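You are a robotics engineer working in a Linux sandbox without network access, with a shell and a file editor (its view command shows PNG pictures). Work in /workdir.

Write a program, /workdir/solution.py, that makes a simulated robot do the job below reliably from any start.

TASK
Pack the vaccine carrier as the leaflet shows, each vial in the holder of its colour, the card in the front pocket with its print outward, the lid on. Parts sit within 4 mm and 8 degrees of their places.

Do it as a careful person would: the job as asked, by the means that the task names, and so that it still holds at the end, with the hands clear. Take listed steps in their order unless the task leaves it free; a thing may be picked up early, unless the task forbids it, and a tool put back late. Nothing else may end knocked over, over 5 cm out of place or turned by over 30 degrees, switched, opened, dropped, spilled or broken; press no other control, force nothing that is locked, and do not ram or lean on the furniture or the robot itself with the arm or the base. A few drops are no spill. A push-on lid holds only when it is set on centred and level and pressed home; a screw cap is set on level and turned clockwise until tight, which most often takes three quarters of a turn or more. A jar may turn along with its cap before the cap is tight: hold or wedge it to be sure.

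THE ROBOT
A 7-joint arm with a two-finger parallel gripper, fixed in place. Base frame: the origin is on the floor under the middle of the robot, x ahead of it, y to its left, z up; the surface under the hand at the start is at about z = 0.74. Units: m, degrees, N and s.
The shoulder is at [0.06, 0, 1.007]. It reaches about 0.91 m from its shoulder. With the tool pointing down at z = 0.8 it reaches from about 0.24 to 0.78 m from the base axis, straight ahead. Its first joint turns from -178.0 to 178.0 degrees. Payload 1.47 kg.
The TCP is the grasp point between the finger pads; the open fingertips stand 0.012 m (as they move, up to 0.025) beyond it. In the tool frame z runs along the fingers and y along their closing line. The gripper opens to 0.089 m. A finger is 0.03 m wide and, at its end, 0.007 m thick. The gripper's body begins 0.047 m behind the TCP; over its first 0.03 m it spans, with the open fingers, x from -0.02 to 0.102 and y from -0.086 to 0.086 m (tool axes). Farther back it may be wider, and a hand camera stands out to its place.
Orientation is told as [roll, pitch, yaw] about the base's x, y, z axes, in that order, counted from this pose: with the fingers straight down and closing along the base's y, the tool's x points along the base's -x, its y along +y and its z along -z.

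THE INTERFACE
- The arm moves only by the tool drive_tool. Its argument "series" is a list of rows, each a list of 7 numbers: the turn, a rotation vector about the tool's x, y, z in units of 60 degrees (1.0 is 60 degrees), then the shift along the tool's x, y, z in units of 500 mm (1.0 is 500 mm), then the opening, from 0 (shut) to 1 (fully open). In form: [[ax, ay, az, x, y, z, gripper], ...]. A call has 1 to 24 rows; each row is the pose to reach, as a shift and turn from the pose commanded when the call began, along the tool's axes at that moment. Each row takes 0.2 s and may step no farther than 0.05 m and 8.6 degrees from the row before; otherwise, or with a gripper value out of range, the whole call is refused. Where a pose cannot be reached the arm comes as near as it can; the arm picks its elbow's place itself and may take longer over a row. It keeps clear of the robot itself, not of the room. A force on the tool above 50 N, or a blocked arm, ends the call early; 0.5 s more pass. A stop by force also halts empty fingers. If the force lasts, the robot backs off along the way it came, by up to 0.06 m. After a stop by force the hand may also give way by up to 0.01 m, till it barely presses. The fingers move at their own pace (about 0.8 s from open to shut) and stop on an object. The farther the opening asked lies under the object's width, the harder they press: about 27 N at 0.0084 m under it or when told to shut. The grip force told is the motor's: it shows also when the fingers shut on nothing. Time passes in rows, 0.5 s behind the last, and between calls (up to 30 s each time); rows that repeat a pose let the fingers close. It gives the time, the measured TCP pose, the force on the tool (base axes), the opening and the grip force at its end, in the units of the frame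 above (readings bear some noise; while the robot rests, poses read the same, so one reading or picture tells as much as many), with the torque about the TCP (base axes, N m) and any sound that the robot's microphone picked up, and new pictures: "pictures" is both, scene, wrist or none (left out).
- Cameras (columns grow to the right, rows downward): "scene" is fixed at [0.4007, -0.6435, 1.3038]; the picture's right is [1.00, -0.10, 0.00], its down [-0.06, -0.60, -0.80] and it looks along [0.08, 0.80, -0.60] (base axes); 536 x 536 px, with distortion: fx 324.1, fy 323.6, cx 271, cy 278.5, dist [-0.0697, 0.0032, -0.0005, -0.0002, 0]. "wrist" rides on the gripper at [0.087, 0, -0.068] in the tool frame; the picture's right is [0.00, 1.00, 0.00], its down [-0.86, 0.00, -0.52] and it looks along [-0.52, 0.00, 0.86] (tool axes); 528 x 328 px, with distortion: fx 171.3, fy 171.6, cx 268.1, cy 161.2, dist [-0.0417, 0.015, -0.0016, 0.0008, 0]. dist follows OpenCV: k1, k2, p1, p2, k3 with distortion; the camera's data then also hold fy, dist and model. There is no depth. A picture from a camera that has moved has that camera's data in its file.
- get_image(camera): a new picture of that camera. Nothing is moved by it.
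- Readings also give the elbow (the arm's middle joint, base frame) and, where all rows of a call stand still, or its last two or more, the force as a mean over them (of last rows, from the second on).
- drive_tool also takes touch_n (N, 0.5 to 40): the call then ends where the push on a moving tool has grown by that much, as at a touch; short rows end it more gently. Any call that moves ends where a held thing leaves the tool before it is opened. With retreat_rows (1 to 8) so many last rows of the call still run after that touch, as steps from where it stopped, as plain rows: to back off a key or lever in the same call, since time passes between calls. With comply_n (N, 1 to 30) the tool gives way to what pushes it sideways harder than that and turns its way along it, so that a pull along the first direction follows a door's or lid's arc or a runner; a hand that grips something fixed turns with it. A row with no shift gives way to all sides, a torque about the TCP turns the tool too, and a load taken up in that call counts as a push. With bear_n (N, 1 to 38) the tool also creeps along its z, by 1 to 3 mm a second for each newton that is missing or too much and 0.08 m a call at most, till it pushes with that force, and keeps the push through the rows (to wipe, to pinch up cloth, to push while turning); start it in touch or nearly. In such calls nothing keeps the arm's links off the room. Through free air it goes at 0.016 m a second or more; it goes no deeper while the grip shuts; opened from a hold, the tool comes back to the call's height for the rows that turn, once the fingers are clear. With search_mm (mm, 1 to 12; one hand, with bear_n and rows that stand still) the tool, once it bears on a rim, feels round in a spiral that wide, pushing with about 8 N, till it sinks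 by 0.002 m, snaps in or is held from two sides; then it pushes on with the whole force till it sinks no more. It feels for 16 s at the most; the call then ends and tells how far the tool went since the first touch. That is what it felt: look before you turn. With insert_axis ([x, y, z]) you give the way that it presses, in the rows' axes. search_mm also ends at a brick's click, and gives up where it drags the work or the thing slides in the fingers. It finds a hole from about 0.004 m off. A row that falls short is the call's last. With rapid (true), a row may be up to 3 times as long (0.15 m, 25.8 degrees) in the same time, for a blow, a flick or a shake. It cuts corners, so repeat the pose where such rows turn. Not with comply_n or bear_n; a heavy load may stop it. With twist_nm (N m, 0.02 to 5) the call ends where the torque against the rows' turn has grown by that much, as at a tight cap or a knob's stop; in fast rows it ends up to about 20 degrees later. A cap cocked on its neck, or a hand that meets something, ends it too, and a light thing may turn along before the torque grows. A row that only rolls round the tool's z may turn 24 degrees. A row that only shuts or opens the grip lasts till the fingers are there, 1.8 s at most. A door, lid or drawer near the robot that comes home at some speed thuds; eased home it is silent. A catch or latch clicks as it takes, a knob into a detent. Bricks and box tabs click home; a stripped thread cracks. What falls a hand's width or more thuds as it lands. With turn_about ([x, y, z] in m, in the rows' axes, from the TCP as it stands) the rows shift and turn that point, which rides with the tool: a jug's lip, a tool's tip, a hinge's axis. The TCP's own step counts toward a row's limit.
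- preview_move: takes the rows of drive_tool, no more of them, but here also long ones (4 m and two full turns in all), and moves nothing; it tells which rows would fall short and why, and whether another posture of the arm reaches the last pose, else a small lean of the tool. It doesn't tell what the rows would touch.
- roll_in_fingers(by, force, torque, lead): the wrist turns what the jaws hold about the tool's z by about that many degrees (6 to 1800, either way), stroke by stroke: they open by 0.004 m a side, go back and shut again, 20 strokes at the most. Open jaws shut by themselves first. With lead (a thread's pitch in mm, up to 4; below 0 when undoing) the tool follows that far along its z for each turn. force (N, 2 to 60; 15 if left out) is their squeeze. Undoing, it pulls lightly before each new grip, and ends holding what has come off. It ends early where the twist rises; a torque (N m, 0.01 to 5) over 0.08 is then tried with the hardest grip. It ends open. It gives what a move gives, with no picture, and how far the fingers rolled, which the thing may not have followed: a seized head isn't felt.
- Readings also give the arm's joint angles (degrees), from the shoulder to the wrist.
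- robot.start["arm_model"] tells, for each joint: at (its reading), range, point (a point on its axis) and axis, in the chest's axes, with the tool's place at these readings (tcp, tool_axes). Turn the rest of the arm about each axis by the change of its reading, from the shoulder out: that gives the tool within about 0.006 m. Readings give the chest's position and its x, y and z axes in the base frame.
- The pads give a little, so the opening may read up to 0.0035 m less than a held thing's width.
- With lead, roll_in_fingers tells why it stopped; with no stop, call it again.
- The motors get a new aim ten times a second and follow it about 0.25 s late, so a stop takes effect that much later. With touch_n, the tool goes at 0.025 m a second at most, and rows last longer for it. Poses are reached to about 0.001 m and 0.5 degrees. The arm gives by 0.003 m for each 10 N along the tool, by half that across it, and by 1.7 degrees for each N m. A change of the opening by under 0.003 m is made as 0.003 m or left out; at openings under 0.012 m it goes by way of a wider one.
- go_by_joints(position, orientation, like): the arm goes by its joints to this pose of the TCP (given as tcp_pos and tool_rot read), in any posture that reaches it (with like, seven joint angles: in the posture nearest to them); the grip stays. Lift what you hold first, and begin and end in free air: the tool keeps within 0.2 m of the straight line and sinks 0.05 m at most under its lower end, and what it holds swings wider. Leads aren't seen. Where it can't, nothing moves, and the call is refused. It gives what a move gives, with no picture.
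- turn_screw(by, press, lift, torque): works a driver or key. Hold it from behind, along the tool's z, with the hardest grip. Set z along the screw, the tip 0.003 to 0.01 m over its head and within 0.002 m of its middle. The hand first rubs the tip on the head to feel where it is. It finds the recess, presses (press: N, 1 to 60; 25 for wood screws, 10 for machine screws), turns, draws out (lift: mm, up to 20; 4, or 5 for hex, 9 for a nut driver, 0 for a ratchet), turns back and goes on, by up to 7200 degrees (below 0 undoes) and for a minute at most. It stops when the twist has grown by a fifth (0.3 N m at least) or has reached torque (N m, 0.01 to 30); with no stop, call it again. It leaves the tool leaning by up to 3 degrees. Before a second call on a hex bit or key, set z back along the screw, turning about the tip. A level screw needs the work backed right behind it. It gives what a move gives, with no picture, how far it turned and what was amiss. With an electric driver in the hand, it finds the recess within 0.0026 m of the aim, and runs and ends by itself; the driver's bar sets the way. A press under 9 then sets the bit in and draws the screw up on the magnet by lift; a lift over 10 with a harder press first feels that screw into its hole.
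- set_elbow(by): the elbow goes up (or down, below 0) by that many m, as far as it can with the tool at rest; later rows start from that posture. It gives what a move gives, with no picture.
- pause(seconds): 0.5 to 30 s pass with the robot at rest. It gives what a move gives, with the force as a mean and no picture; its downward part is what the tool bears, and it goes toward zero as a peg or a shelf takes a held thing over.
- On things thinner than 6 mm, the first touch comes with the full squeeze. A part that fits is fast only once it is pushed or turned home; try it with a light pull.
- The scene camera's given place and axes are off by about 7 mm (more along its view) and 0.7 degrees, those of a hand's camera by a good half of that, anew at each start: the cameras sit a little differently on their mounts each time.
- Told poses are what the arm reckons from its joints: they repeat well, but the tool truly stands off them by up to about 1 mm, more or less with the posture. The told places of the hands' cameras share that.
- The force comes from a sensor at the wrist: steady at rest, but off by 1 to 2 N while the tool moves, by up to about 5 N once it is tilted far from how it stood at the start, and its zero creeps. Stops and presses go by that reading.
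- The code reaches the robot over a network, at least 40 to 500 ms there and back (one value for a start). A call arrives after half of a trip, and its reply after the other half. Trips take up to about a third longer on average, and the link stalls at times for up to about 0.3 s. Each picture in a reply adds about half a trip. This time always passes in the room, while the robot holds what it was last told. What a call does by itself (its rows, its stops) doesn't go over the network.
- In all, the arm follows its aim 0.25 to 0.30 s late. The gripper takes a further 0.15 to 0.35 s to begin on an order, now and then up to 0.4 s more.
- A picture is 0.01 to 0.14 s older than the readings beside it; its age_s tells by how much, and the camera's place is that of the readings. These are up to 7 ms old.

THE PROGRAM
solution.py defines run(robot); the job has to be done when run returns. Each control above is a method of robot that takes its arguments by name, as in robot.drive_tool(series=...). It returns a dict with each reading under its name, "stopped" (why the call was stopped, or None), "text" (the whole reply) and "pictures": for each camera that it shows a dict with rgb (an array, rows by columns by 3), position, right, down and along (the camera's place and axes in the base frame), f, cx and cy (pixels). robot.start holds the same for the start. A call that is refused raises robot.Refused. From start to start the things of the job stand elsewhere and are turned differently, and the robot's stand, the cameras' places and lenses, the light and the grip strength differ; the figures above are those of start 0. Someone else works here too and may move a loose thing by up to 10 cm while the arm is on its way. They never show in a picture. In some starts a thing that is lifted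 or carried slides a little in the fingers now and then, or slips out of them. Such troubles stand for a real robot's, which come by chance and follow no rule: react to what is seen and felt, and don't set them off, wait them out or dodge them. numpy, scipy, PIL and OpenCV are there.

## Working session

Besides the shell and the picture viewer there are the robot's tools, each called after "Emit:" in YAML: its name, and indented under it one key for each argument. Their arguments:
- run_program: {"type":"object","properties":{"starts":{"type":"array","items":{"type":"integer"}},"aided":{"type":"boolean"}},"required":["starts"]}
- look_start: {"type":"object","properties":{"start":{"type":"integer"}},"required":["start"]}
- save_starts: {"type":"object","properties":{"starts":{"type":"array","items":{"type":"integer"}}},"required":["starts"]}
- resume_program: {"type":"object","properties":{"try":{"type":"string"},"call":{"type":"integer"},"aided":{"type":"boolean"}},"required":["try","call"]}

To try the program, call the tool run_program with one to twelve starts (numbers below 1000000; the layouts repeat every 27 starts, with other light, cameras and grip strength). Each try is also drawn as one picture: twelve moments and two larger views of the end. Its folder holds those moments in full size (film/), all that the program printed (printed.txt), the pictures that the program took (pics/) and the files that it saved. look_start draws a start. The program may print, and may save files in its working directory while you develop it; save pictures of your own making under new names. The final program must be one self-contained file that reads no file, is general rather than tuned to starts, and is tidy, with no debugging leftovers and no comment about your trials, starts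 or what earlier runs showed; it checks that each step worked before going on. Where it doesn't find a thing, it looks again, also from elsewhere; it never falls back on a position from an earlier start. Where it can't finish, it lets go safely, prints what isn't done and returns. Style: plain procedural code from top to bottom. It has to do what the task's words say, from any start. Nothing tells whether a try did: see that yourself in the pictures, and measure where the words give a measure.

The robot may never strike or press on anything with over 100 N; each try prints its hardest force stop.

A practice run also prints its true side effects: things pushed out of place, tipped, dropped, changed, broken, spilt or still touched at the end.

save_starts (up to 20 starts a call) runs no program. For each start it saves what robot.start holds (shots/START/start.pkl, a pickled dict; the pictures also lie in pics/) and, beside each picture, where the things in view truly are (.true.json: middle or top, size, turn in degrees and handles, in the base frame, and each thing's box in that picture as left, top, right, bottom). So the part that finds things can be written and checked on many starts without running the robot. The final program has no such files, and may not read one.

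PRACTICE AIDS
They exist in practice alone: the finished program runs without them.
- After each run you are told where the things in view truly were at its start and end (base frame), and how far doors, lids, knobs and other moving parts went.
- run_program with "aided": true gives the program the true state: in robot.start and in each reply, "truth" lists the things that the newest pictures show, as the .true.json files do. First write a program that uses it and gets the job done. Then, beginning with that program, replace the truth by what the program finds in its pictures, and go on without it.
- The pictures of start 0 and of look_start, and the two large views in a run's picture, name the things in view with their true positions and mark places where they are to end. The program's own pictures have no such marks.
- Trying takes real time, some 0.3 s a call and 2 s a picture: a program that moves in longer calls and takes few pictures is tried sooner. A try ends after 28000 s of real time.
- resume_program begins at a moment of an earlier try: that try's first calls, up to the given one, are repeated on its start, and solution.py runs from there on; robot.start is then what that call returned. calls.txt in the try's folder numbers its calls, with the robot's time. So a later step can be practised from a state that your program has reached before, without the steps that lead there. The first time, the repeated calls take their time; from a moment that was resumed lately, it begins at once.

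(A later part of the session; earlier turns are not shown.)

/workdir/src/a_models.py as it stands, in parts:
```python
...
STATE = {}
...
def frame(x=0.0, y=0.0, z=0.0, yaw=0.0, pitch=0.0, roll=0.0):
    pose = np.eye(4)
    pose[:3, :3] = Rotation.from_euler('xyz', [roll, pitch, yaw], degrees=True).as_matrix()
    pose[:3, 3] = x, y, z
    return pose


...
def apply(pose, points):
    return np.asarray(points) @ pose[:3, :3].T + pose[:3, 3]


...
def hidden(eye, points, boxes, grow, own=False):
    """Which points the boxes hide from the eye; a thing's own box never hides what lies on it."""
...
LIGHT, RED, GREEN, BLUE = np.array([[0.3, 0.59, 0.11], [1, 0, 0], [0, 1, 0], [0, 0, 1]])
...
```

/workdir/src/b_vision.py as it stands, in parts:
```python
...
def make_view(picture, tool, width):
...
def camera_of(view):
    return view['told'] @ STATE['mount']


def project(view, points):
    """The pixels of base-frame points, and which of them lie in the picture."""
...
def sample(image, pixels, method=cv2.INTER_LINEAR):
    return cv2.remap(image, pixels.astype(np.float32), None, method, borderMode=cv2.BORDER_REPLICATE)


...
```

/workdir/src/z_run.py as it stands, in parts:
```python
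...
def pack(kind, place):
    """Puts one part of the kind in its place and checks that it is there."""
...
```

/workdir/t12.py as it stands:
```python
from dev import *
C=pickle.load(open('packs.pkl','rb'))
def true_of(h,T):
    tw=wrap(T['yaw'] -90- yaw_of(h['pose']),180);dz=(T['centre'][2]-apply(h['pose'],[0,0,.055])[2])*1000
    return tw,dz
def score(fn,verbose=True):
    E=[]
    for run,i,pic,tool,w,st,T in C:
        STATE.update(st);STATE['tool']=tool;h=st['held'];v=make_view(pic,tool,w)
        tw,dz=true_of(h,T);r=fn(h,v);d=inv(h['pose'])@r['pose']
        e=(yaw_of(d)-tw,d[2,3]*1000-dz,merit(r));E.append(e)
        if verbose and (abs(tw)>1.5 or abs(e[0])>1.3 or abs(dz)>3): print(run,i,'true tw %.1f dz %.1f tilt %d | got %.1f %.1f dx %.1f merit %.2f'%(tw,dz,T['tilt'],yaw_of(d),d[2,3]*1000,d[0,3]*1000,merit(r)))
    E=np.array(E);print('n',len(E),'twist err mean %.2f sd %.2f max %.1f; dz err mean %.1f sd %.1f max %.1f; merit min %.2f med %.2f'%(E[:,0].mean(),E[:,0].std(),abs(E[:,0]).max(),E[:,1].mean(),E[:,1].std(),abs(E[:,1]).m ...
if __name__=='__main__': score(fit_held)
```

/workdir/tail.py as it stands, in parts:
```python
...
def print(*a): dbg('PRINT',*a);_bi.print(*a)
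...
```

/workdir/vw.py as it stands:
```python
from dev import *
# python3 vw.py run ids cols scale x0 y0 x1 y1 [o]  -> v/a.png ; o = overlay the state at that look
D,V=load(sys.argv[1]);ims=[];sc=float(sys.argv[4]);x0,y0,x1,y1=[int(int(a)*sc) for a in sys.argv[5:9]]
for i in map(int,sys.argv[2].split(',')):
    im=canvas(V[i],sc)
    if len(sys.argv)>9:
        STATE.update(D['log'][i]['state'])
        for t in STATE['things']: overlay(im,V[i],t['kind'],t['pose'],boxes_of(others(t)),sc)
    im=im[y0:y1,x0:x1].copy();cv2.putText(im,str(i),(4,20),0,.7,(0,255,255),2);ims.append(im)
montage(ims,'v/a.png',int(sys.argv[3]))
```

```bash
cd /workdir && sed -n 338,378p runs/022_start23/dbg.txt | cut -c1-180; echo ...; sed -n 402,446p runs/022_start23/dbg.txt | grep -E "LOOK|twist|PLAN|PICK|fit re|search" | cut -c1-180;  echo ...; sed -n 464,520p runs/022_start23/dbg.txt | grep -E "LOOK|twist|PLAN|PICK|fit re|search|PRINT" | cut -c1-180; grep -h "twist" runs/022_start*/dbg.txt | awk '{printf "%s/%s ", $2,$4}'
```

```text
  search pack [83, 84, 85] (0.6984 -0.1366 0.7415 y0.9 t0.0) e0.77 c1.00 n149
PLAN pack effort 2.9 [0.683, -0.137, 0.858, 180.906, 30.0, 0.0] [0.703, 0.169, 0.876, 274.057, 30.0, 0.0]
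LOOK 86 pick/watch call 403 [0.601, -0.138, 0.962, 181.2, 30.4, -0.1] q [-54, 2, 39, 128, 19, 23, -33]
  fit refit pack [86] (0.6978 -0.1372 0.7430 y0.2 t0.0) e0.83 c1.00 n53 d [-0.6, -0.6, 1.5] [0.0, 0.0, -0.7]
LOOK 87 pick call 407 [0.682, -0.137, 0.895, 180.2, 30.3, -0.1] q [-40, 24, 28, 114, -8, 16, -11]
  fit pick pack [87] (0.6984 -0.1363 0.7433 y0.5 t0.0) e0.58 c1.00 n45 d [0.6, 0.9, 0.3] [0.0, 0.0, 0.2]
  fit refit pack [86, 87] (0.6982 -0.1367 0.7419 y0.2 t0.0) e0.64 c1.00 n99 d [0.5, 0.4, -1.1] [0.0, 0.0, -0.0]
  drive 409 {'touch_n': 4} t 756.5 stop  err 0.0019 [0.6829, -0.136, 0.8602] F [-1.5, -0.1, 3.3] w 0.036 
PICKED pack 0.0228 27.4 [0.1, 0.1, -3.4]
LOOK 88 put/line_up call 415 [0.704, 0.171, 1.019, 274.0, 30.3, -0.4] q [-21, 49, 52, 57, -7, 81, -77]
  TRUTH pack coolant pack tool-frame diff [1.6, -0.2, -1.4] tilt 0 w 0.0228
  twist -3.5 true 1.7
  fit track_carrier carrier [88] (0.7079 0.1013 0.7392 y4.1 t0.0) e0.95 c1.00 n44 d [0.0, 1.8, 0.0] [0.0, 0.0, 0.0]
LOOK 89 put/line_up call 419 [0.704, 0.172, 1.02, 277.2, 30.1, -0.4] q [-19, 51, 51, 52, -8, 84, -80]
  TRUTH pack coolant pack tool-frame diff [1.9, -0.4, -1.7] tilt 0 w 0.0228
  twist -2.0 true 5.0
  fit track_carrier carrier [89] (0.7080 0.1013 0.7392 y4.1 t0.0) e0.86 c1.00 n43 d [0.1, -0.0, 0.0] [0.0, 0.0, -0.0]
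LOOK 90 put/line_up call 423 [0.704, 0.173, 1.02, 279.4, 30.0, -0.4] q [-16, 53, 51, 47, -9, 88, -81]
  TRUTH pack coolant pack tool-frame diff [2.1, -0.6, -1.5] tilt 0 w 0.0228
  twist -0.5 true 6.8
  fit track_carrier carrier [90] (0.7076 0.1010 0.7392 y4.0 t0.0) e0.86 c1.00 n44 d [-0.4, -0.2, 0.0] [0.0, 0.0, -0.0]
  drive 426 {'touch_n': 3.5} t 783.0 stop stopped in row 8: the force on the tool changed by as much a err 0.0498 [0.7043, 0.1725, 1.0039] F [-0.1, 0.1, -1.8] w 0.0228 
LOWERED pack False (0, 0) depth 125.6 [-0.1, 0.1, -1.8] (0.0011 0.0861 0.1456 y89.7 t0.4)
LOOK 91 put/line_up call 431 [0.704, 0.172, 1.019, 279.5, 30.2, -0.3] q [-17, 53, 50, 48, -8, 87, -82]
  TRUTH pack coolant pack tool-frame diff [2.1, -0.4, -2.3] tilt 0 w 0.0228
  twist 0.0 true 7.3
  fit track_carrier carrier [91] (0.7078 0.1012 0.7393 y4.1 t0.0) e0.86 c1.00 n44 d [0.2, 0.2, 0.0] [0.0, 0.0, 0.0]
  drive 434 {'touch_n': 3.5} t 793.4 stop stopped in row 8: the force on the tool changed by as much a err 0.0497 [0.7051, 0.1722, 1.004] F [-0.1, 0.1, -2.1] w 0.0228 
LOWERED pack False (0, 0) depth 125.8 [-0.1, 0.1, -2.1] (0.0008 0.0857 0.1458 y90.2 t0.1)
LOOK 92 put/line_up call 439 [0.705, 0.173, 1.019, 280.2, 30.1, 0.0] q [-16, 53, 50, 47, -8, 88, -82]
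  TRUTH pack coolant pack tool-frame diff [2.5, -0.0, -2.3] tilt 0 w 0.0228
  twist -0.5 true 6.7
  fit track_carrier carrier [92] (0.7078 0.1010 0.7393 y4.0 t0.0) e0.84 c1.00 n44 d [-0.0, -0.2, 0.0] [0.0, 0.0, -0.0]
  drive 442 {'touch_n': 3.5} t 803.8 stop stopped in row 8: the force on the tool changed by as much a err 0.0507 [0.7068, 0.1723, 1.0047] F [-0.3, -0.2, -2.1] w 0.0228 
LOWERED pack False (0.0015, 0) depth 126.4 [-0.3, -0.2, -2.1] (0.0017 0.0853 0.1464 y90.2 t0.3)
LOOK 93 put/line_up call 447 [0.705, 0.171, 1.019, 280.5, 30.2, -0.4] q [-15, 54, 49, 45, -8, 89, -83]
  TRUTH pack coolant pack tool-frame diff [2.1, -0.8, -2.1] tilt 0 w 0.0228
  twist -0.5 true 7.7
  fit track_carrier carrier [93] (0.7078 0.1009 0.7393 y4.0 t0.0) e0.87 c1.00 n46 d [-0.0, -0.1, 0.0] [0.0, 0.0, -0.0]
  drive 450 {'touch_n': 3.5} t 814.1 stop stopped in row 7: the force on the tool changed by as much a err 0.0497 [0.7035, 0.1718, 1.004] F [-0.2, -0.1, -2.2] w 0.0228 
LOWERED pack False (-0.0015, 0) depth 125.6 [-0.2, -0.1, -2.2] (-0.0005 0.0851 0.1456 y90.3 t0.4)
...
LOOK 99 next_part/survey/views_from/watch call 484 [0.679, -0.184, 0.956, 247.8, 10.2, 0.1] q [-46, 43, 43, 68, -18, 76, -76]
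  search pack [97, 98, 99] (0.6988 -0.1373 0.7412 y15.1 t0.0) e0.72 c1.00 n162
PLAN pack effort 3.0 [0.684, -0.141, 0.858, 195.077, 30.0, 0.0] [0.703, 0.171, 0.876, 274.099, 30.0, 0.0]
LOOK 100 pick/watch call 486 [0.604, -0.163, 0.962, 195.3, 30.0, 0.1] q [-71, 8, 52, 122, 22, 31, -53]
  fit refit pack [100] (0.6982 -0.1375 0.7423 y14.3 t0.0) e0.85 c1.00 n53 d [-0.7, -0.0, 1.1] [0.0, 0.0, -0.8]
LOOK 101 pick call 490 [0.683, -0.141, 0.894, 194.1, 29.6, -0.2] q [-52, 28, 39, 111, -3, 22, -31]
  fit refit pack [100, 101] (0.6983 -0.1373 0.7423 y14.5 t0.0) e0.76 c1.00 n99 d [0.1, 0.1, -0.0] [0.0, 0.0, 0.2]
PICKED pack 0.0228 27.7 [-0.2, 0.1, -3.3]
LOOK 102 put/line_up call 497 [0.703, 0.17, 1.018, 274.1, 30.1, 0.0] q [-23, 50, 55, 58, -10, 80, -76]
  twist 4.0 true -0.0
LOOK 103 put/line_up call 501 [0.702, 0.171, 1.019, 270.1, 30.0, 0.0] q [-25, 47, 55, 63, -8, 76, -73]
  twist 2.5 true -4.0
LOOK 104 put/line_up call 505 [0.701, 0.17, 1.019, 267.3, 30.1, 0.1] q [-27, 46, 56, 67, -9, 72, -70]
  twist 2.0 true -6.7
LOOK 105 put/line_up call 509 [0.701, 0.171, 1.019, 265.8, 30.0, 0.1] q [-28, 45, 56, 69, -8, 71, -68]
  twist 0.0 true -8.2
LOOK 106 put/line_up call 517 [0.701, 0.171, 1.019, 265.8, 30.2, 0.3] q [-28, 45, 56, 69, -8, 70, -69]
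  twist 0.5 true -8.1
LOOK 107 put/line_up call 525 [0.701, 0.171, 1.018, 265.0, 30.2, 0.0] q [-28, 44, 55, 69, -7, 70, -68]
  twist -0.5 true -8.9
LOOK 108 put/line_up call 533 [0.7, 0.17, 1.019, 265.7, 30.3, 0.2] q [-28, 44, 55, 69, -7, 70, -69]
  twist 0.5 true -8.0
...
PLAN pack effort 3.0 [0.683, -0.141, 0.859, 194.499, 30.0, 0.0] [0.703, 0.171, 0.876, 274.042, 30.0, 0.0]
LOOK 111 pick/watch call 563 [0.604, -0.161, 0.963, 194.6, 30.0, -0.2] q [-68, 7, 49, 122, 23, 31, -53]
  fit refit pack [111] (0.7003 -0.1377 0.7432 y9.2 t0.0) e0.58 c1.00 n53 d [1.9, -0.9, 1.0] [0.0, 0.0, -5.3]
LOOK 112 pick call 567 [0.684, -0.14, 0.895, 189.2, 29.9, 0.1] q [-46, 26, 34, 112, -3, 19, -25]
  fit refit pack [111, 112] (0.7001 -0.1376 0.7424 y6.2 t0.0) e0.69 c1.00 n99 d [-0.2, 0.1, -0.8] [0.0, 0.0, -2.9]
PICKED pack 0.0228 27.6 [0.1, 0.3, -3.3]
LOOK 113 put/line_up call 574 [0.703, 0.17, 1.018, 273.1, 29.9, -0.4] q [-22, 49, 52, 58, -8, 80, -76]
  twist -0.5 true -0.7
LOOK 114 seated call 584 [0.703, 0.171, 0.941, 273.8, 30.4, -0.0] q [-26, 51, 52, 70, -9, 68, -79]
PLAN pack effort 1.4 [0.747, -0.136, 0.862, 179.792, 20.0, 0.0] [0.782, 0.106, 0.878, 184.019, 20.0, 0.0]
LOOK 115 pick/watch call 586 [0.681, -0.136, 0.979, 179.8, 20.2, -0.1] q [-38, 20, 27, 98, -6, 44, -9]
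  fit refit pack [115] (0.7600 -0.1363 0.7427 y-179.5 t0.0) e0.76 c1.00 n45 d [-1.8, 0.2, -0.9] [0.0, 0.0, 0.7]
LOOK 116 pick call 590 [0.748, -0.136, 0.896, 180.4, 19.7, -0.3] q [-31, 39, 25, 84, -15, 41, -4]
  fit refit pack [115, 116] (0.7598 -0.1362 0.7436 y-179.5 t0.0) e0.69 c1.00 n94 d [0.2, -0.0, 0.9] [0.0, 0.0, 0.0]
PICKED pack 0.0228 28.2 [0.3, -0.1, -3.3]
LOOK 117 put/line_up call 597 [0.782, 0.106, 1.018, 184.1, 19.8, -0.1] q [-6, 41, 25, 60, -21, 63, 14]
  twist -0.5 true -0.2
LOOK 118 seated call 607 [0.782, 0.106, 0.941, 184.6, 20.1, 0.0] q [-8, 42, 25, 71, -23, 51, 16]
PLAN cover effort 0.2 [0.717, -0.296, 0.782, 179.959, 10.0, 0.0] [0.705, 0.1, 0.879, 184.045, 10.0, 0.0]
LOOK 119 pick/watch call 610 [0.667, -0.296, 0.912, 180.1, 10.0, 0.3] q [-43, 39, 23, 77, -12, 58, -21]
  fit refit cover [119] (0.7217 -0.2962 0.7417 y0.4 t0.0) e0.94 c1.00 n80 d [1.6, 0.1, -1.2] [0.0, 0.0, 0.4]
LOOK 120 pick call 615 [0.718, -0.296, 0.816, 180.7, 9.8, 0.2] q [-38, 56, 21, 63, -16, 55, -19]
  fit refit cover [119, 120] (0.7218 -0.2963 0.7435 y0.5 t0.0) e0.83 c1.00 n150 d [0.1, -0.1, 1.7] [0.0, 0.0, 0.2]
PICKED cover 0.0552 1.6 [0.0, -0.1, -0.5]
LOOK 121 put/line_up call 622 [0.706, 0.1, 0.94, 184.2, 10.0, 0.3] q [-12, 33, 29, 83, -20, 59, 16]
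0.0/-0.3 -0.5/-0.7 0.0/-0.9 0.0/-1.0 0.5/0.1 0.5/0.2 0.0/-0.3 0.5/0.8 0.0/-0.4 -0.5/-0.2 -0.5/-0.3 -0.5/-0.3 0.0/0.9 0.0/0.1 2.5/2.9 0.5/0.9 0.5/1.0 -0.5/0.5 0.5/0.7 0.0/-0.2 0.0/-0.2 0.5/1.0 0.0/-0.1 0.0/0.6 0.0/0.1 0.0/-0.0 -3.5/1.7 -2.0/5.0 -0.5/6.8 0.0/7.3 -0.5/6.7 -0.5/7.7 0.5/7.7 -0.5/7.2 4.0/-0.0 2.5/-4.0 2.0/-6.7 0.0/-8.2 0.5/-8.1 -0.5/-8.9 0.5/-8.0 -0.5/-9.1 0.0/-8.0 -0.5/-0.7 -0.5/-0.2 0.0/0.5 0.0/0.1 0.0/0.2 -0.5/-0.4 -0.5/0.3 0.0/-0.3 0.0/-0.1 0.0/-0.3 
```

```bash
cd /workdir && python3 vw.py 022_start23 88,91,102,105,113,117 2 2 60 60 468 328 o; grep -h -B3 "twist" runs/022_start*/dbg.txt | grep -E "LOOK|twist" | paste - - | awk '{print $9,$10,$(NF-2),$NF}' | tr '\n' ';'; cat t14.py t15.py t16.py | head -120
```

```text
182.1, -0.1, 0.0 -0.3;91.6, 9.9, -0.5 -0.7;271.9, 10.0, 0.0 -0.9;181.8, 15.0, 0.0 -1.0;181.9, -0.4, 0.5 0.1;91.8, 9.9, 0.5 0.2;272.6, 9.9, 0.0 -0.3;182.2, 14.7, 0.5 0.8;178.5, 0.1, 0.0 -0.4;88.0, 10.1, -0.5 -0.2;268.4, 15.4, -0.5 -0.3;178.6, 19.9, -0.5 -0.3;175.7, 0.4, 0.0 0.9;85.9, 10.1, 0.0 0.1;86.1, 10.1, 2.5 2.9;83.6, 10.0, 0.5 0.9;265.9, 10.1, 0.5 1.0;266.0, 9.7, -0.5 0.5;176.3, 10.0, 0.5 0.7;175.8, 10.2, 0.0 -0.2;179.0, 0.3, 0.0 -0.2;89.1, 10.5, 0.5 1.0;269.0, 9.8, 0.0 -0.1;179.8, 14.7, 0.0 0.6;183.5, -0.3, 0.0 0.1;94.2, 9.6, 0.0 -0.0;274.0, 30.3, -3.5 1.7;277.2, 30.1, -2.0 5.0;279.4, 30.0, -0.5 6.8;279.5, 30.2, 0.0 7.3;280.2, 30.1, -0.5 6.7;280.5, 30.2, -0.5 7.7;280.9, 30.0, 0.5 7.7;280.1, 29.9, -0.5 7.2;274.1, 30.1, 4.0 -0.0;270.1, 30.0, 2.5 -4.0;267.3, 30.1, 2.0 -6.7;265.8, 30.0, 0.0 -8.2;265.8, 30.2, 0.5 -8.1;265.0, 30.2, -0.5 -8.9;265.7, 30.3, 0.5 -8.0;265.1, 30.0, -0.5 -9.1;265.6, 30.0, 0.0 -8.0;273.1, 29.9, -0.5 -0.7;184.1, 19.8, -0.5 -0.2;180.7, -0.1, 0.0 0.5;91.2, 10.0, 0.0 0.1;271.1, 10.0, 0.0 0.2;180.3, 15.2, -0.5 -0.4;184.6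, 0.3, -0.5 0.3;94.4, 10.0, 0.0 -0.3;273.8, 10.3, 0.0 -0.1;184.3, 10.1, 0.0 -0.3;from t12 import *
ims=[]
for run,i,pic,tool,w,st,T in C:
    if (run,i) in [('021_start21',79),('021_start21',91),('017_start21',77),('021_start21',87),('017_start14',78),('016_start8',68),('021_start21',68)]:
        STATE.update(st);STATE['tool']=tool;h=st['held'];v=make_view(pic,tool,w)
        tw,dz=true_of(h,T);P=raised(h['pose']@frame(yaw=tw),dz/1000)
        im=canvas(v,4);overlay(im,v,'pack',P,boxes_of(others(h)),4);ims.append(im[115*4:215*4,165*4:365*4])
montage(ims,'v/a.png',2)
from t12 import *
def twist_of(thing,view,zlo=.02,far=-.010,half=.055,ch=RED,power=2,blur=0):
    side=np.sign(apply(inv(thing['pose']),camera_of(view)[:3,3])[0])
    eye=apply(inv(thing['pose']),camera_of(view)[:3,3])
    # everything is projected on the plane of the broad face, continued upward
    zs=np.arange(zlo,.086,.0015);xs=np.arange(.015,far,-.0006)
    section=np.array([(side*.015,z) for z in zs]+[(side*x,.086) for x in xs])
    ys=np.linspace(-half,half,56)
    P=np.stack(np.broadcast_arrays(section[:,None,0],ys[None],section[:,None,1]),-1)
    img=view['rgb']@np.float32(ch);S=[];tw=np.arange(-15,15.1,.5)
    for t in tw:
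        Q=apply(thing['pose']@frame(yaw=t),P);px=project(view,Q)[0]
        free=~hidden(camera_of(view)[:3,3],Q.reshape(-1,3),view['hand'],.003).reshape(Q.shape[:2])&((abs(ys)>.02)|(section[:,1:]<.08))
        I=sample(img,px,cv2.INTER_CUBIC);g=(I[2:]-I[:-2])*free[2:]*free[:-2]
        S.append((abs(g.mean(1))**power).sum())
    return tw[np.argmax(S)],np.array(S)
def mk(**k):
    def fn(h,v):
        t,S=twist_of(h,v,**k);return dict(pose=h['pose']@frame(yaw=t),edges=1-np.median(S)/S.max(),colour=1,seen=99)
    return fn
if __name__=='__main__':
  for k in eval(sys.argv[1]):
    print(k,end=' ');score(mk(**k),len(sys.argv)>2)
from t12 import *
def twist_of(thing,view,zlo=.02,far=-.02,half=.055,ch=RED,cap=.02,grow=.003,clip=999,prior=0):
    side=np.sign(apply(inv(thing['pose']),camera_of(view)[:3,3])[0])
    section=np.vstack([np.linspace((.015,0,zlo),(.015,0,.086),45),np.linspace((.015,0,.086),(far,0,.086),58)])*[side,1,1]
    P=section[:,None]+np.linspace((0,-half,0),(0,half,0),56)
    img=view['rgb']@np.float32(ch);S=[];tw=np.arange(-15,15.1,.5)
    for t in tw:
        Q=apply(thing['pose']@frame(yaw=t),P);px=project(view,Q)[0]
        free=~hidden(camera_of(view)[:3,3],Q.reshape(-1,3),view['hand'],grow).reshape(Q.shape[:2])&((abs(P[...,1])>cap)|(P[...,2]<.08))
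        I=sample(img,px,cv2.INTER_CUBIC);g=np.clip(I[2:]-I[:-2],-clip,clip)*free[2:]*free[:-2]
        S.append((g.mean(1)**2).sum())
    return tw,np.array(S)*np.exp(-prior*(tw/15)**2)
for k in eval(sys.argv[1]):
    R=[];E=[]
    for run,i,pic,tool,w,st,T in C:
        STATE.update(st);h=st['held'];v=make_view(pic,tool,w);t0,_=true_of(h,T)
        tw,S=twist_of(h,v,**k);R.append(S[abs(tw-t0)>3].max()/S[abs(tw-t0)<=1.5].max());E.append(tw[S.argmax()]-t0)
    print(k,'sd %.2f max %.1f'%(np.std(E),np.abs(E).max()),'rival ratios',np.sort(R)[-6:].round(2),'med %.2f'%np.median(R))
```

View /workdir/v/a.png

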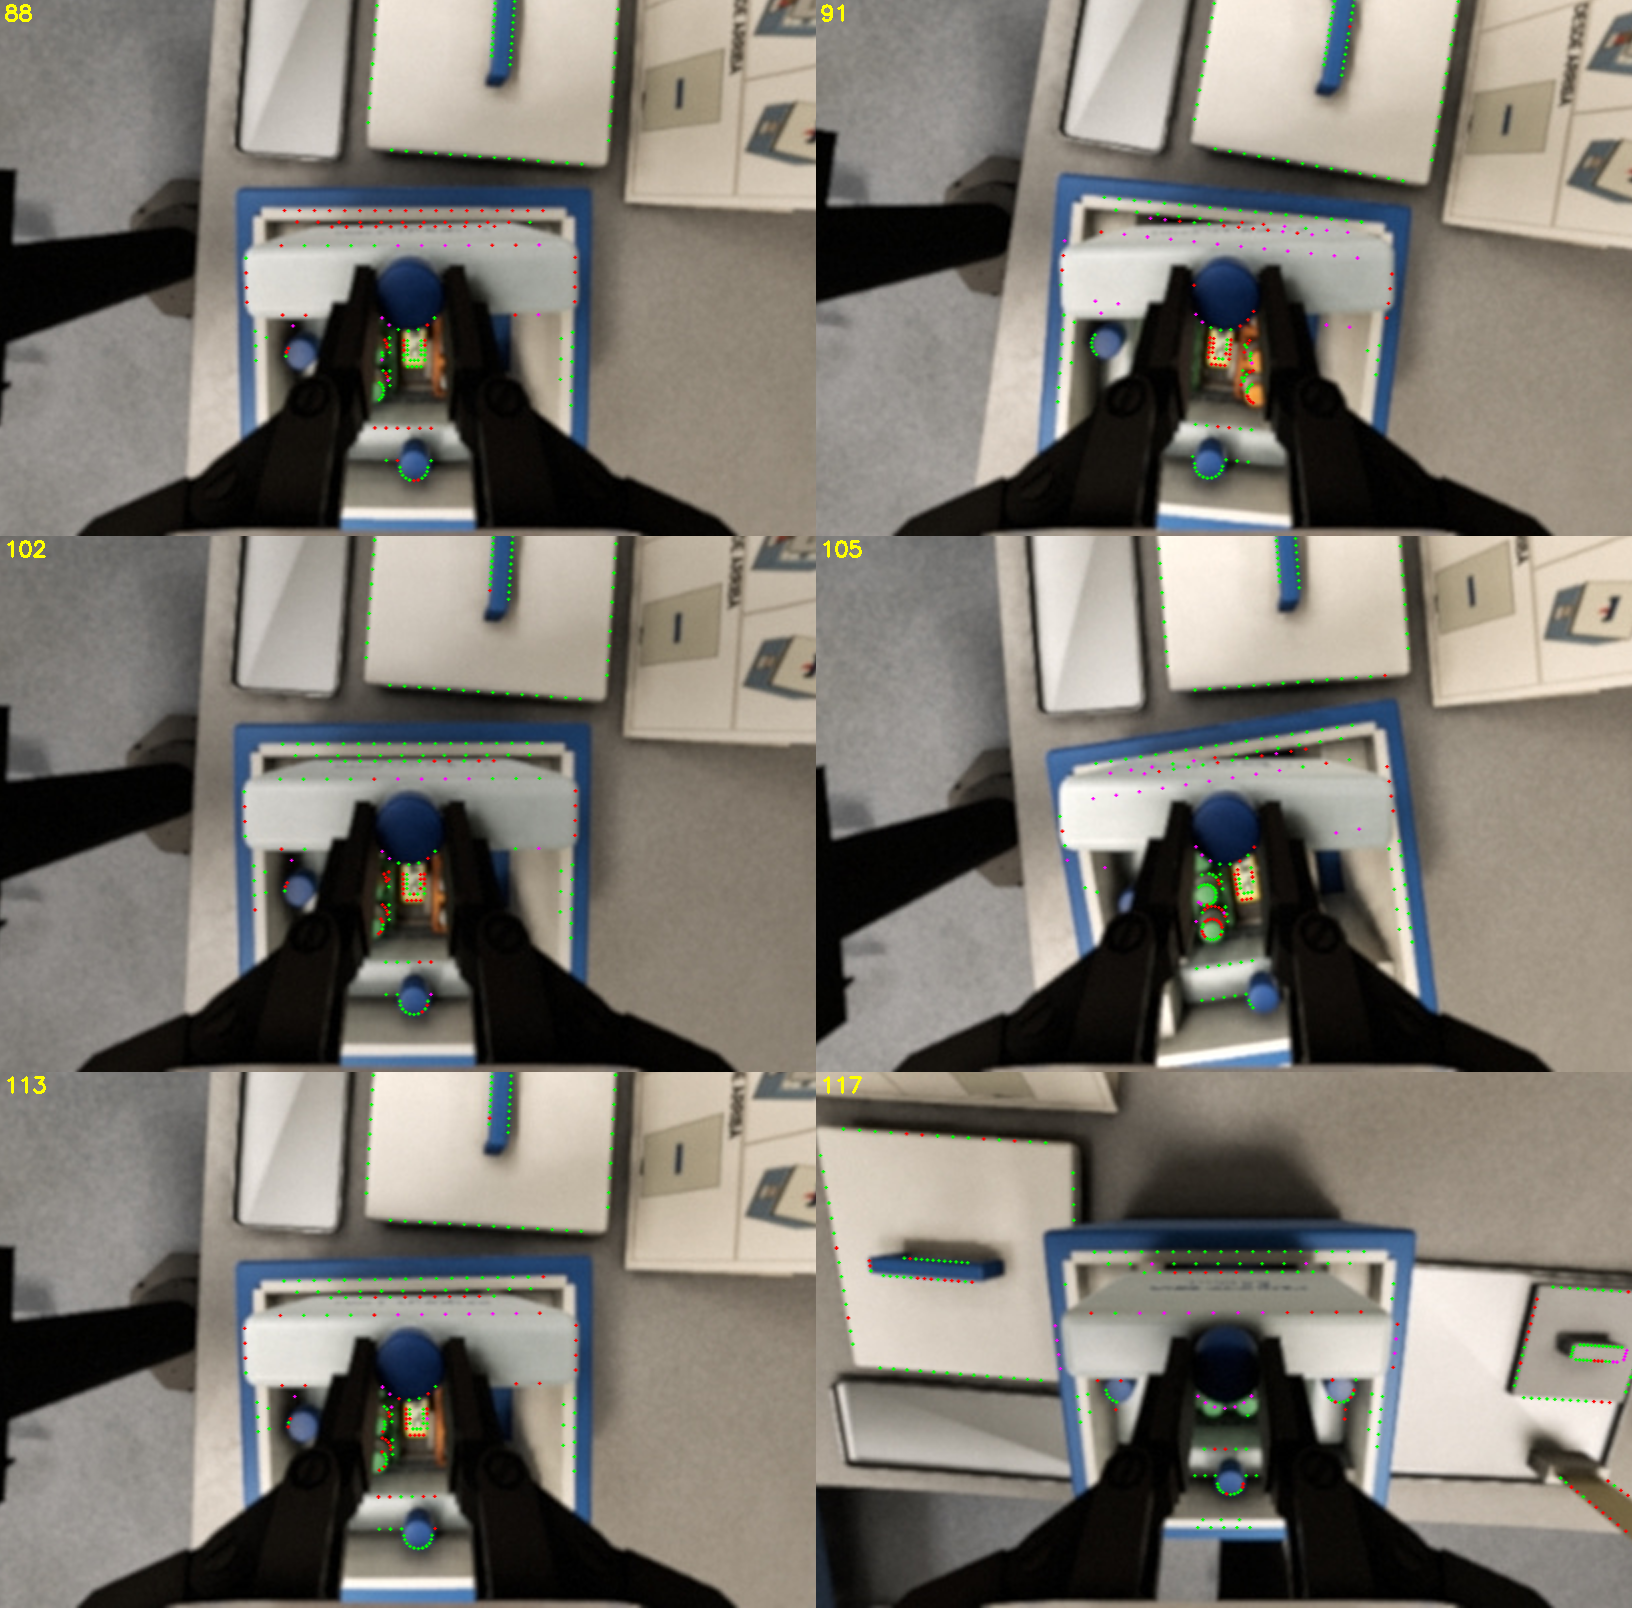

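```bash
cd /workdir && cat t11.py t12.py; ls runs
```

```text
from dev import *
import os
def cases(kind,word):
    out=[]
    for run in sorted(os.path.basename(d) for d in glob.glob('runs/0*')):
        if run[:3] not in RUNS or not os.path.exists(f'runs/{run}/log.pkl'): continue
        D=pickle.load(open(f'runs/{run}/log.pkl','rb'))
        for i,l in enumerate(D['log']):
            h=l['state']['held']
            if not h or h['kind']!=kind or not l['truth'] or 'line_up' not in l['who'].split('/')[-1]: continue
            c=apply(h['pose'],[0,0,height_of(h)/2]);T=[t for t in l['truth'] if word in t['name'] and norm(np.array(t['centre'])-c)<.03]
            if not T: continue
            pic=dict(l['pic']);pic['rgb']=cv2.imdecode(pic['rgb'],1)[:,:,::-1] if np.ndim(pic['rgb'])<3 else pic['rgb']
            out.append((run,i,pic,l['tool'],l['width'],l['state'],T[0]))
    return out
RUNS=['016','017','021']
if __name__=='__main__':
    C=cases('pack','pack');pickle.dump(C,open('packs.pkl','wb'));print(len(C),C[0][-1])
from dev import *
C=pickle.load(open('packs.pkl','rb'))
def true_of(h,T):
    tw=wrap(T['yaw'] -90- yaw_of(h['pose']),180);dz=(T['centre'][2]-apply(h['pose'],[0,0,.055])[2])*1000
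    return tw,dz
def score(fn,verbose=True):
    E=[]
    for run,i,pic,tool,w,st,T in C:
        STATE.update(st);STATE['tool']=tool;h=st['held'];v=make_view(pic,tool,w)
        tw,dz=true_of(h,T);r=fn(h,v);d=inv(h['pose'])@r['pose']
        e=(yaw_of(d)-tw,d[2,3]*1000-dz,merit(r));E.append(e)
        if verbose and (abs(tw)>1.5 or abs(e[0])>1.3 or abs(dz)>3): print(run,i,'true tw %.1f dz %.1f tilt %d | got %.1f %.1f dx %.1f merit %.2f'%(tw,dz,T['tilt'],yaw_of(d),d[2,3]*1000,d[0,3]*1000,merit(r)))
    E=np.array(E);print('n',len(E),'twist err mean %.2f sd %.2f max %.1f; dz err mean %.1f sd %.1f max %.1f; merit min %.2f med %.2f'%(E[:,0].mean(),E[:,0].std(),abs(E[:,0]).max(),E[:,1].mean(),E[:,1].std(),abs(E[:,1]).max(),E[:,2].min(),np.median(E[:,2])))
if __name__=='__main__': score(fit_held)
002_start1
004_start2
005_start2
006_start2
007_start2
008_start4
009_start0
009_start3
010_start0
011_start12
011_start17
011_start21
011_start3
011_start4
011_start7
012_start3
012_start4
013_start3
013_start4
014_start3
014_start4
015_start4
016_start10
016_start21
016_start5
016_start6
016_start8
016_start9
017_start10
017_start11
017_start13
017_start14
017_start21
017_start9
018_start10
018_start4
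019_start10
019_start4
019_start6
019_start9
020_start10
020_start6
020_start9
021_start10
021_start13
021_start15
021_start16
021_start21
021_start9
022_start18
022_start19
022_start20
022_start21
022_start22
022_start23
022_start24
022_start25
```

```bash
cd /workdir && sed -i "s/RUNS=\['016','017','021'\]/RUNS=['016','017','021','022']/" t11.py && python3 t11.py && cat > t18.py <<'E'
from t12 import *
def twist_of(pack,view,zlo=.03,far=-.022,half=.057,ch=RED,clip=6,step=.0006,cap=.02,grow=.003):
    eye = apply(inv(pack['pose']), camera_of(view)[:3, 3]);side=np.sign(eye[0]);eye=eye*[side,0,1]
    top=np.arange(far,.06,step)[:,None]*[1,0,0]+[0,0,.086]
    t=np.where(top[:,:1]>.015,(eye[0]-.015)/np.maximum(eye[0]-top[:,:1],1e-6),1)
    section=eye+t*(top-eye);section=section[(section[:,2]>zlo)&(section[:,2]<.0861)]*[side,1,1]
    surface = section[:, None] + np.linspace((0, -half, 0), (0, half, 0), 56)
    off_cap = (abs(surface[..., 1]) > cap) | (surface[..., 2] < 0.08)
    eye=camera_of(view)[:3,3]
    def streaks(twist):
        points = apply(pack['pose'] @ frame(yaw=twist), surface)
        shown = off_cap & ~hidden(eye, points.reshape(-1, 3), view['hand'], grow).reshape(off_cap.shape)
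        shade = sample(view['rgb'], project(view, points)[0], cv2.INTER_CUBIC) @ ch
        return norm((np.clip(shade[2:] - shade[:-2], -clip, clip) * shown[2:] * shown[:-2]).mean(1))
    tw=np.arange(-15,15.1,.5)
    return tw,np.array([streaks(t) for t in tw])
if __name__=='__main__':
  for k in eval(sys.argv[1]):
    R=[];E=[];bad=[]
    for run,i,pic,tool,w,st,T in C:
        STATE.update(st);h=st['held'];v=make_view(pic,tool,w);t0,_=true_of(h,T)
        tw,S=twist_of(h,v,**k);R.append(S[abs(tw-t0)>3].max()/S[abs(tw-t0)<=1.5].max());E.append(tw[S.argmax()]-t0)
        if abs(E[-1])>1.5: bad.append((run[2:].replace('_start',':'),i,round(E[-1],1)))
    print(k,'sd %.2f max %.1f'%(np.std(E),np.abs(E).max()),'rival ratios',np.sort(R)[-6:].round(2),'med %.2f'%np.median(R),len(bad),bad[:8])
E
python3 t18.py "[{},dict(clip=12),dict(clip=30),dict(zlo=.045),dict(zlo=.045,clip=12),dict(zlo=.06,clip=12),dict(zlo=.02,clip=12)]"
```

```text
146 {'name': 'coolant pack', 'centre': [0.562, 0.19, 0.957], 'size': [0.133, 0.03, 0.11], 'yaw': -91.0, 'tilt': 0, 'foot_top_z': [0.902, 1.012]}
Still running in the background as job /tmp/bash_jobs.1000/2524218787f1 (pid 6271).
```

```bash
cd /workdir && cat /tmp/bash_jobs.1000/2524218787f1/stdout; python3 vw.py 022_start23 64,65,66,67,68,69 2 1.5 0 0 528 328 o; sed -n 262,280p runs/022_start23/dbg.txt | cut -c1-170
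```

```text
146 {'name': 'coolant pack', 'centre': [0.562, 0.19, 0.957], 'size': [0.133, 0.03, 0.11], 'yaw': -91.0, 'tilt': 0, 'foot_top_z': [0.902, 1.012]}
{} sd 0.70 max 6.5 rival ratios [0.91 0.91 0.91 0.93 0.93 1.  ] med 0.72 1 [('2:23', 103, np.float64(6.5))]
{'clip': 12} sd 2.11 max 9.7 rival ratios [1.08 1.08 1.09 1.1  1.11 1.2 ] med 0.73 9 [('2:23', 102, np.float64(5.0)), ('2:23', 103, np.float64(7.0)), ('2:23', 104, np.float64(8.7)), ('2:23', 105, np.float64(9.7)), ('2:23', 106, np.float64(8.6)), ('2:23', 107, np.float64(8.9)), ('2:23', 108, np.float64(9.5)), ('2:23', 109, np.float64(9.1))]
{'clip': 30} sd 2.65 max 9.0 rival ratios [1.42 1.42 1.44 1.47 1.49 1.56] med 0.71 17 [('7:11', 94, np.float64(2.8)), ('2:23', 89, np.float64(-8.0)), ('2:23', 90, np.float64(-7.8)), ('2:23', 91, np.float64(-7.8)), ('2:23', 92, np.float64(-7.2)), ('2:23', 93, np.float64(-8.2)), ('2:23', 95, np.float64(-7.7)), ('2:23', 102, np.float64(5.0))]
{'zlo': 0.045} sd 0.43 max 1.4 rival ratios [0.87 0.87 0.87 0.87 0.89 0.95] med 0.74 0 []
{'zlo': 0.045, 'clip': 12} sd 1.60 max 9.5 rival ratios [0.99 1.01 1.02 1.04 1.05 1.15] med 0.75 5 [('2:23', 103, np.float64(7.0)), ('2:23', 104, np.float64(8.7)), ('2:23', 105, np.float64(7.7)), ('2:23', 106, np.float64(8.6)), ('2:23', 108, np.float64(9.5))]
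{'zlo': 0.06, 'clip': 12} sd 0.44 max 1.1 rival ratios [0.88 0.88 0.89 0.89 0.98 0.98] med 0.79 0 []
{'zlo': 0.02, 'clip': 12} sd 2.11 max 9.7 rival ratios [1.16 1.17 1.18 1.19 1.2  1.26] med 0.74 8 [('2:23', 103, np.float64(6.5)), ('2:23', 104, np.float64(8.7)), ('2:23', 105, np.float64(9.7)), ('2:23', 106, np.float64(9.6)), ('2:23', 107, np.float64(8.9)), ('2:23', 108, np.float64(9.5)), ('2:23', 109, np.float64(9.6)), ('2:23', 110, np.float64(8.5))]
LOOK 68 next_part/survey/views_from/watch call 312 [0.527, -0.289, 0.956, 233.4, 9.9, 0.0] q [-64, 18, 33, 100, 0, 64, -86]
  search thermometer [66, 67, 68] (0.5587 -0.2505 0.7429 y17.9 t0.0) e0.87 c1.00 n150
  search card [66, 67, 68] (0.5672 -0.3168 0.7438 y-0.1 t0.0) e0.64 c1.00 n122
PLAN thermometer effort 5.5 [0.557, -0.246, 0.802, 107.922, 10.0, 0.0] [0.708, 0.096, 0.842, 274.034, 10.0, 0.0]
LOOK 69 pick/watch call 315 [0.542, -0.199, 0.93, 108.0, 10.1, -0.1] q [-42, 8, 23, 116, -14, 51, 61]
  fit refit thermometer [69] (0.5588 -0.2512 0.7434 y18.1 t0.0) e0.94 c1.00 n50 d [-0.1, -0.7, 0.5] [0.0, 0.0, 0.2]
LOOK 70 pick call 320 [0.558, -0.248, 0.837, 108.0, 10.0, 0.1] q [-43, 23, 20, 113, -23, 41, 64]
  fit pick thermometer [70] (0.5582 -0.2504 0.7434 y18.1 t0.0) e0.92 c1.00 n38 d [-0.3, 0.9, -0.0] [0.0, 0.0, -0.0]
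  fit refit thermometer [69, 70] (0.5584 -0.2510 0.7441 y18.3 t0.0) e0.90 c1.00 n88 d [-0.3, 0.3, 0.7] [0.0, 0.0, 0.2]
  drive 322 {'touch_n': 4} t 588.3 stop  err 0.0007 [0.5574, -0.2468, 0.8021] F [0.1, 0.0, 0.4] w 0.032 
PICKED thermometer 0.018 28.3 [0.1, 0.0, -0.4]
LOOK 71 put/line_up call 328 [0.708, 0.096, 0.958, 273.7, 10.3, 0.2] q [-23, 48, 50, 63, -25, 80, -74]
  TRUTH thermometer carrier thermometer tool-frame diff [-1.5, -0.1, 2.2] tilt 0 w 0.018
  fit fit_held thermometer [71] (0.7080 0.1003 0.8976 y-176.1 t0.8) e0.47 c0.33 n32 d [0.1, -0.1, -2.8] [-0.6, 0.0, -0.0]
  fit track_carrier carrier [71] (0.7080 0.1007 0.7393 y4.1 t0.0) e1.00 c0.91 n95 d [-0.0, 0.3, 0.0] [0.0, 0.0, 0.0]
  drive 332 {'touch_n': 3.5} t 610.1 stop  err 0.0004 [0.7083, 0.0961, 0.8494] F [-0.1, 0.0, -0.2] w 0.018 
  drive 333 {'touch_n': 3.5} t 612.3 stop stopped in row 8: the force on the tool changed by as much a err 0.0089 [0.7086, 0.0964, 0.8453] F [0.2, 0.0, 0.5] w 0.018 
LOWERED thermometer True (0, 0) depth 3.9 [0.2, 0.0, 0.5] (0.0004 -0.0002 0.0479 y-179.9 t0.1)
LOOK 72 seated call 337 [0.709, 0.097, 0.94, 273.9, 10.0, 0.1] q [-23, 49, 50, 65, -26, 78, -74]
```

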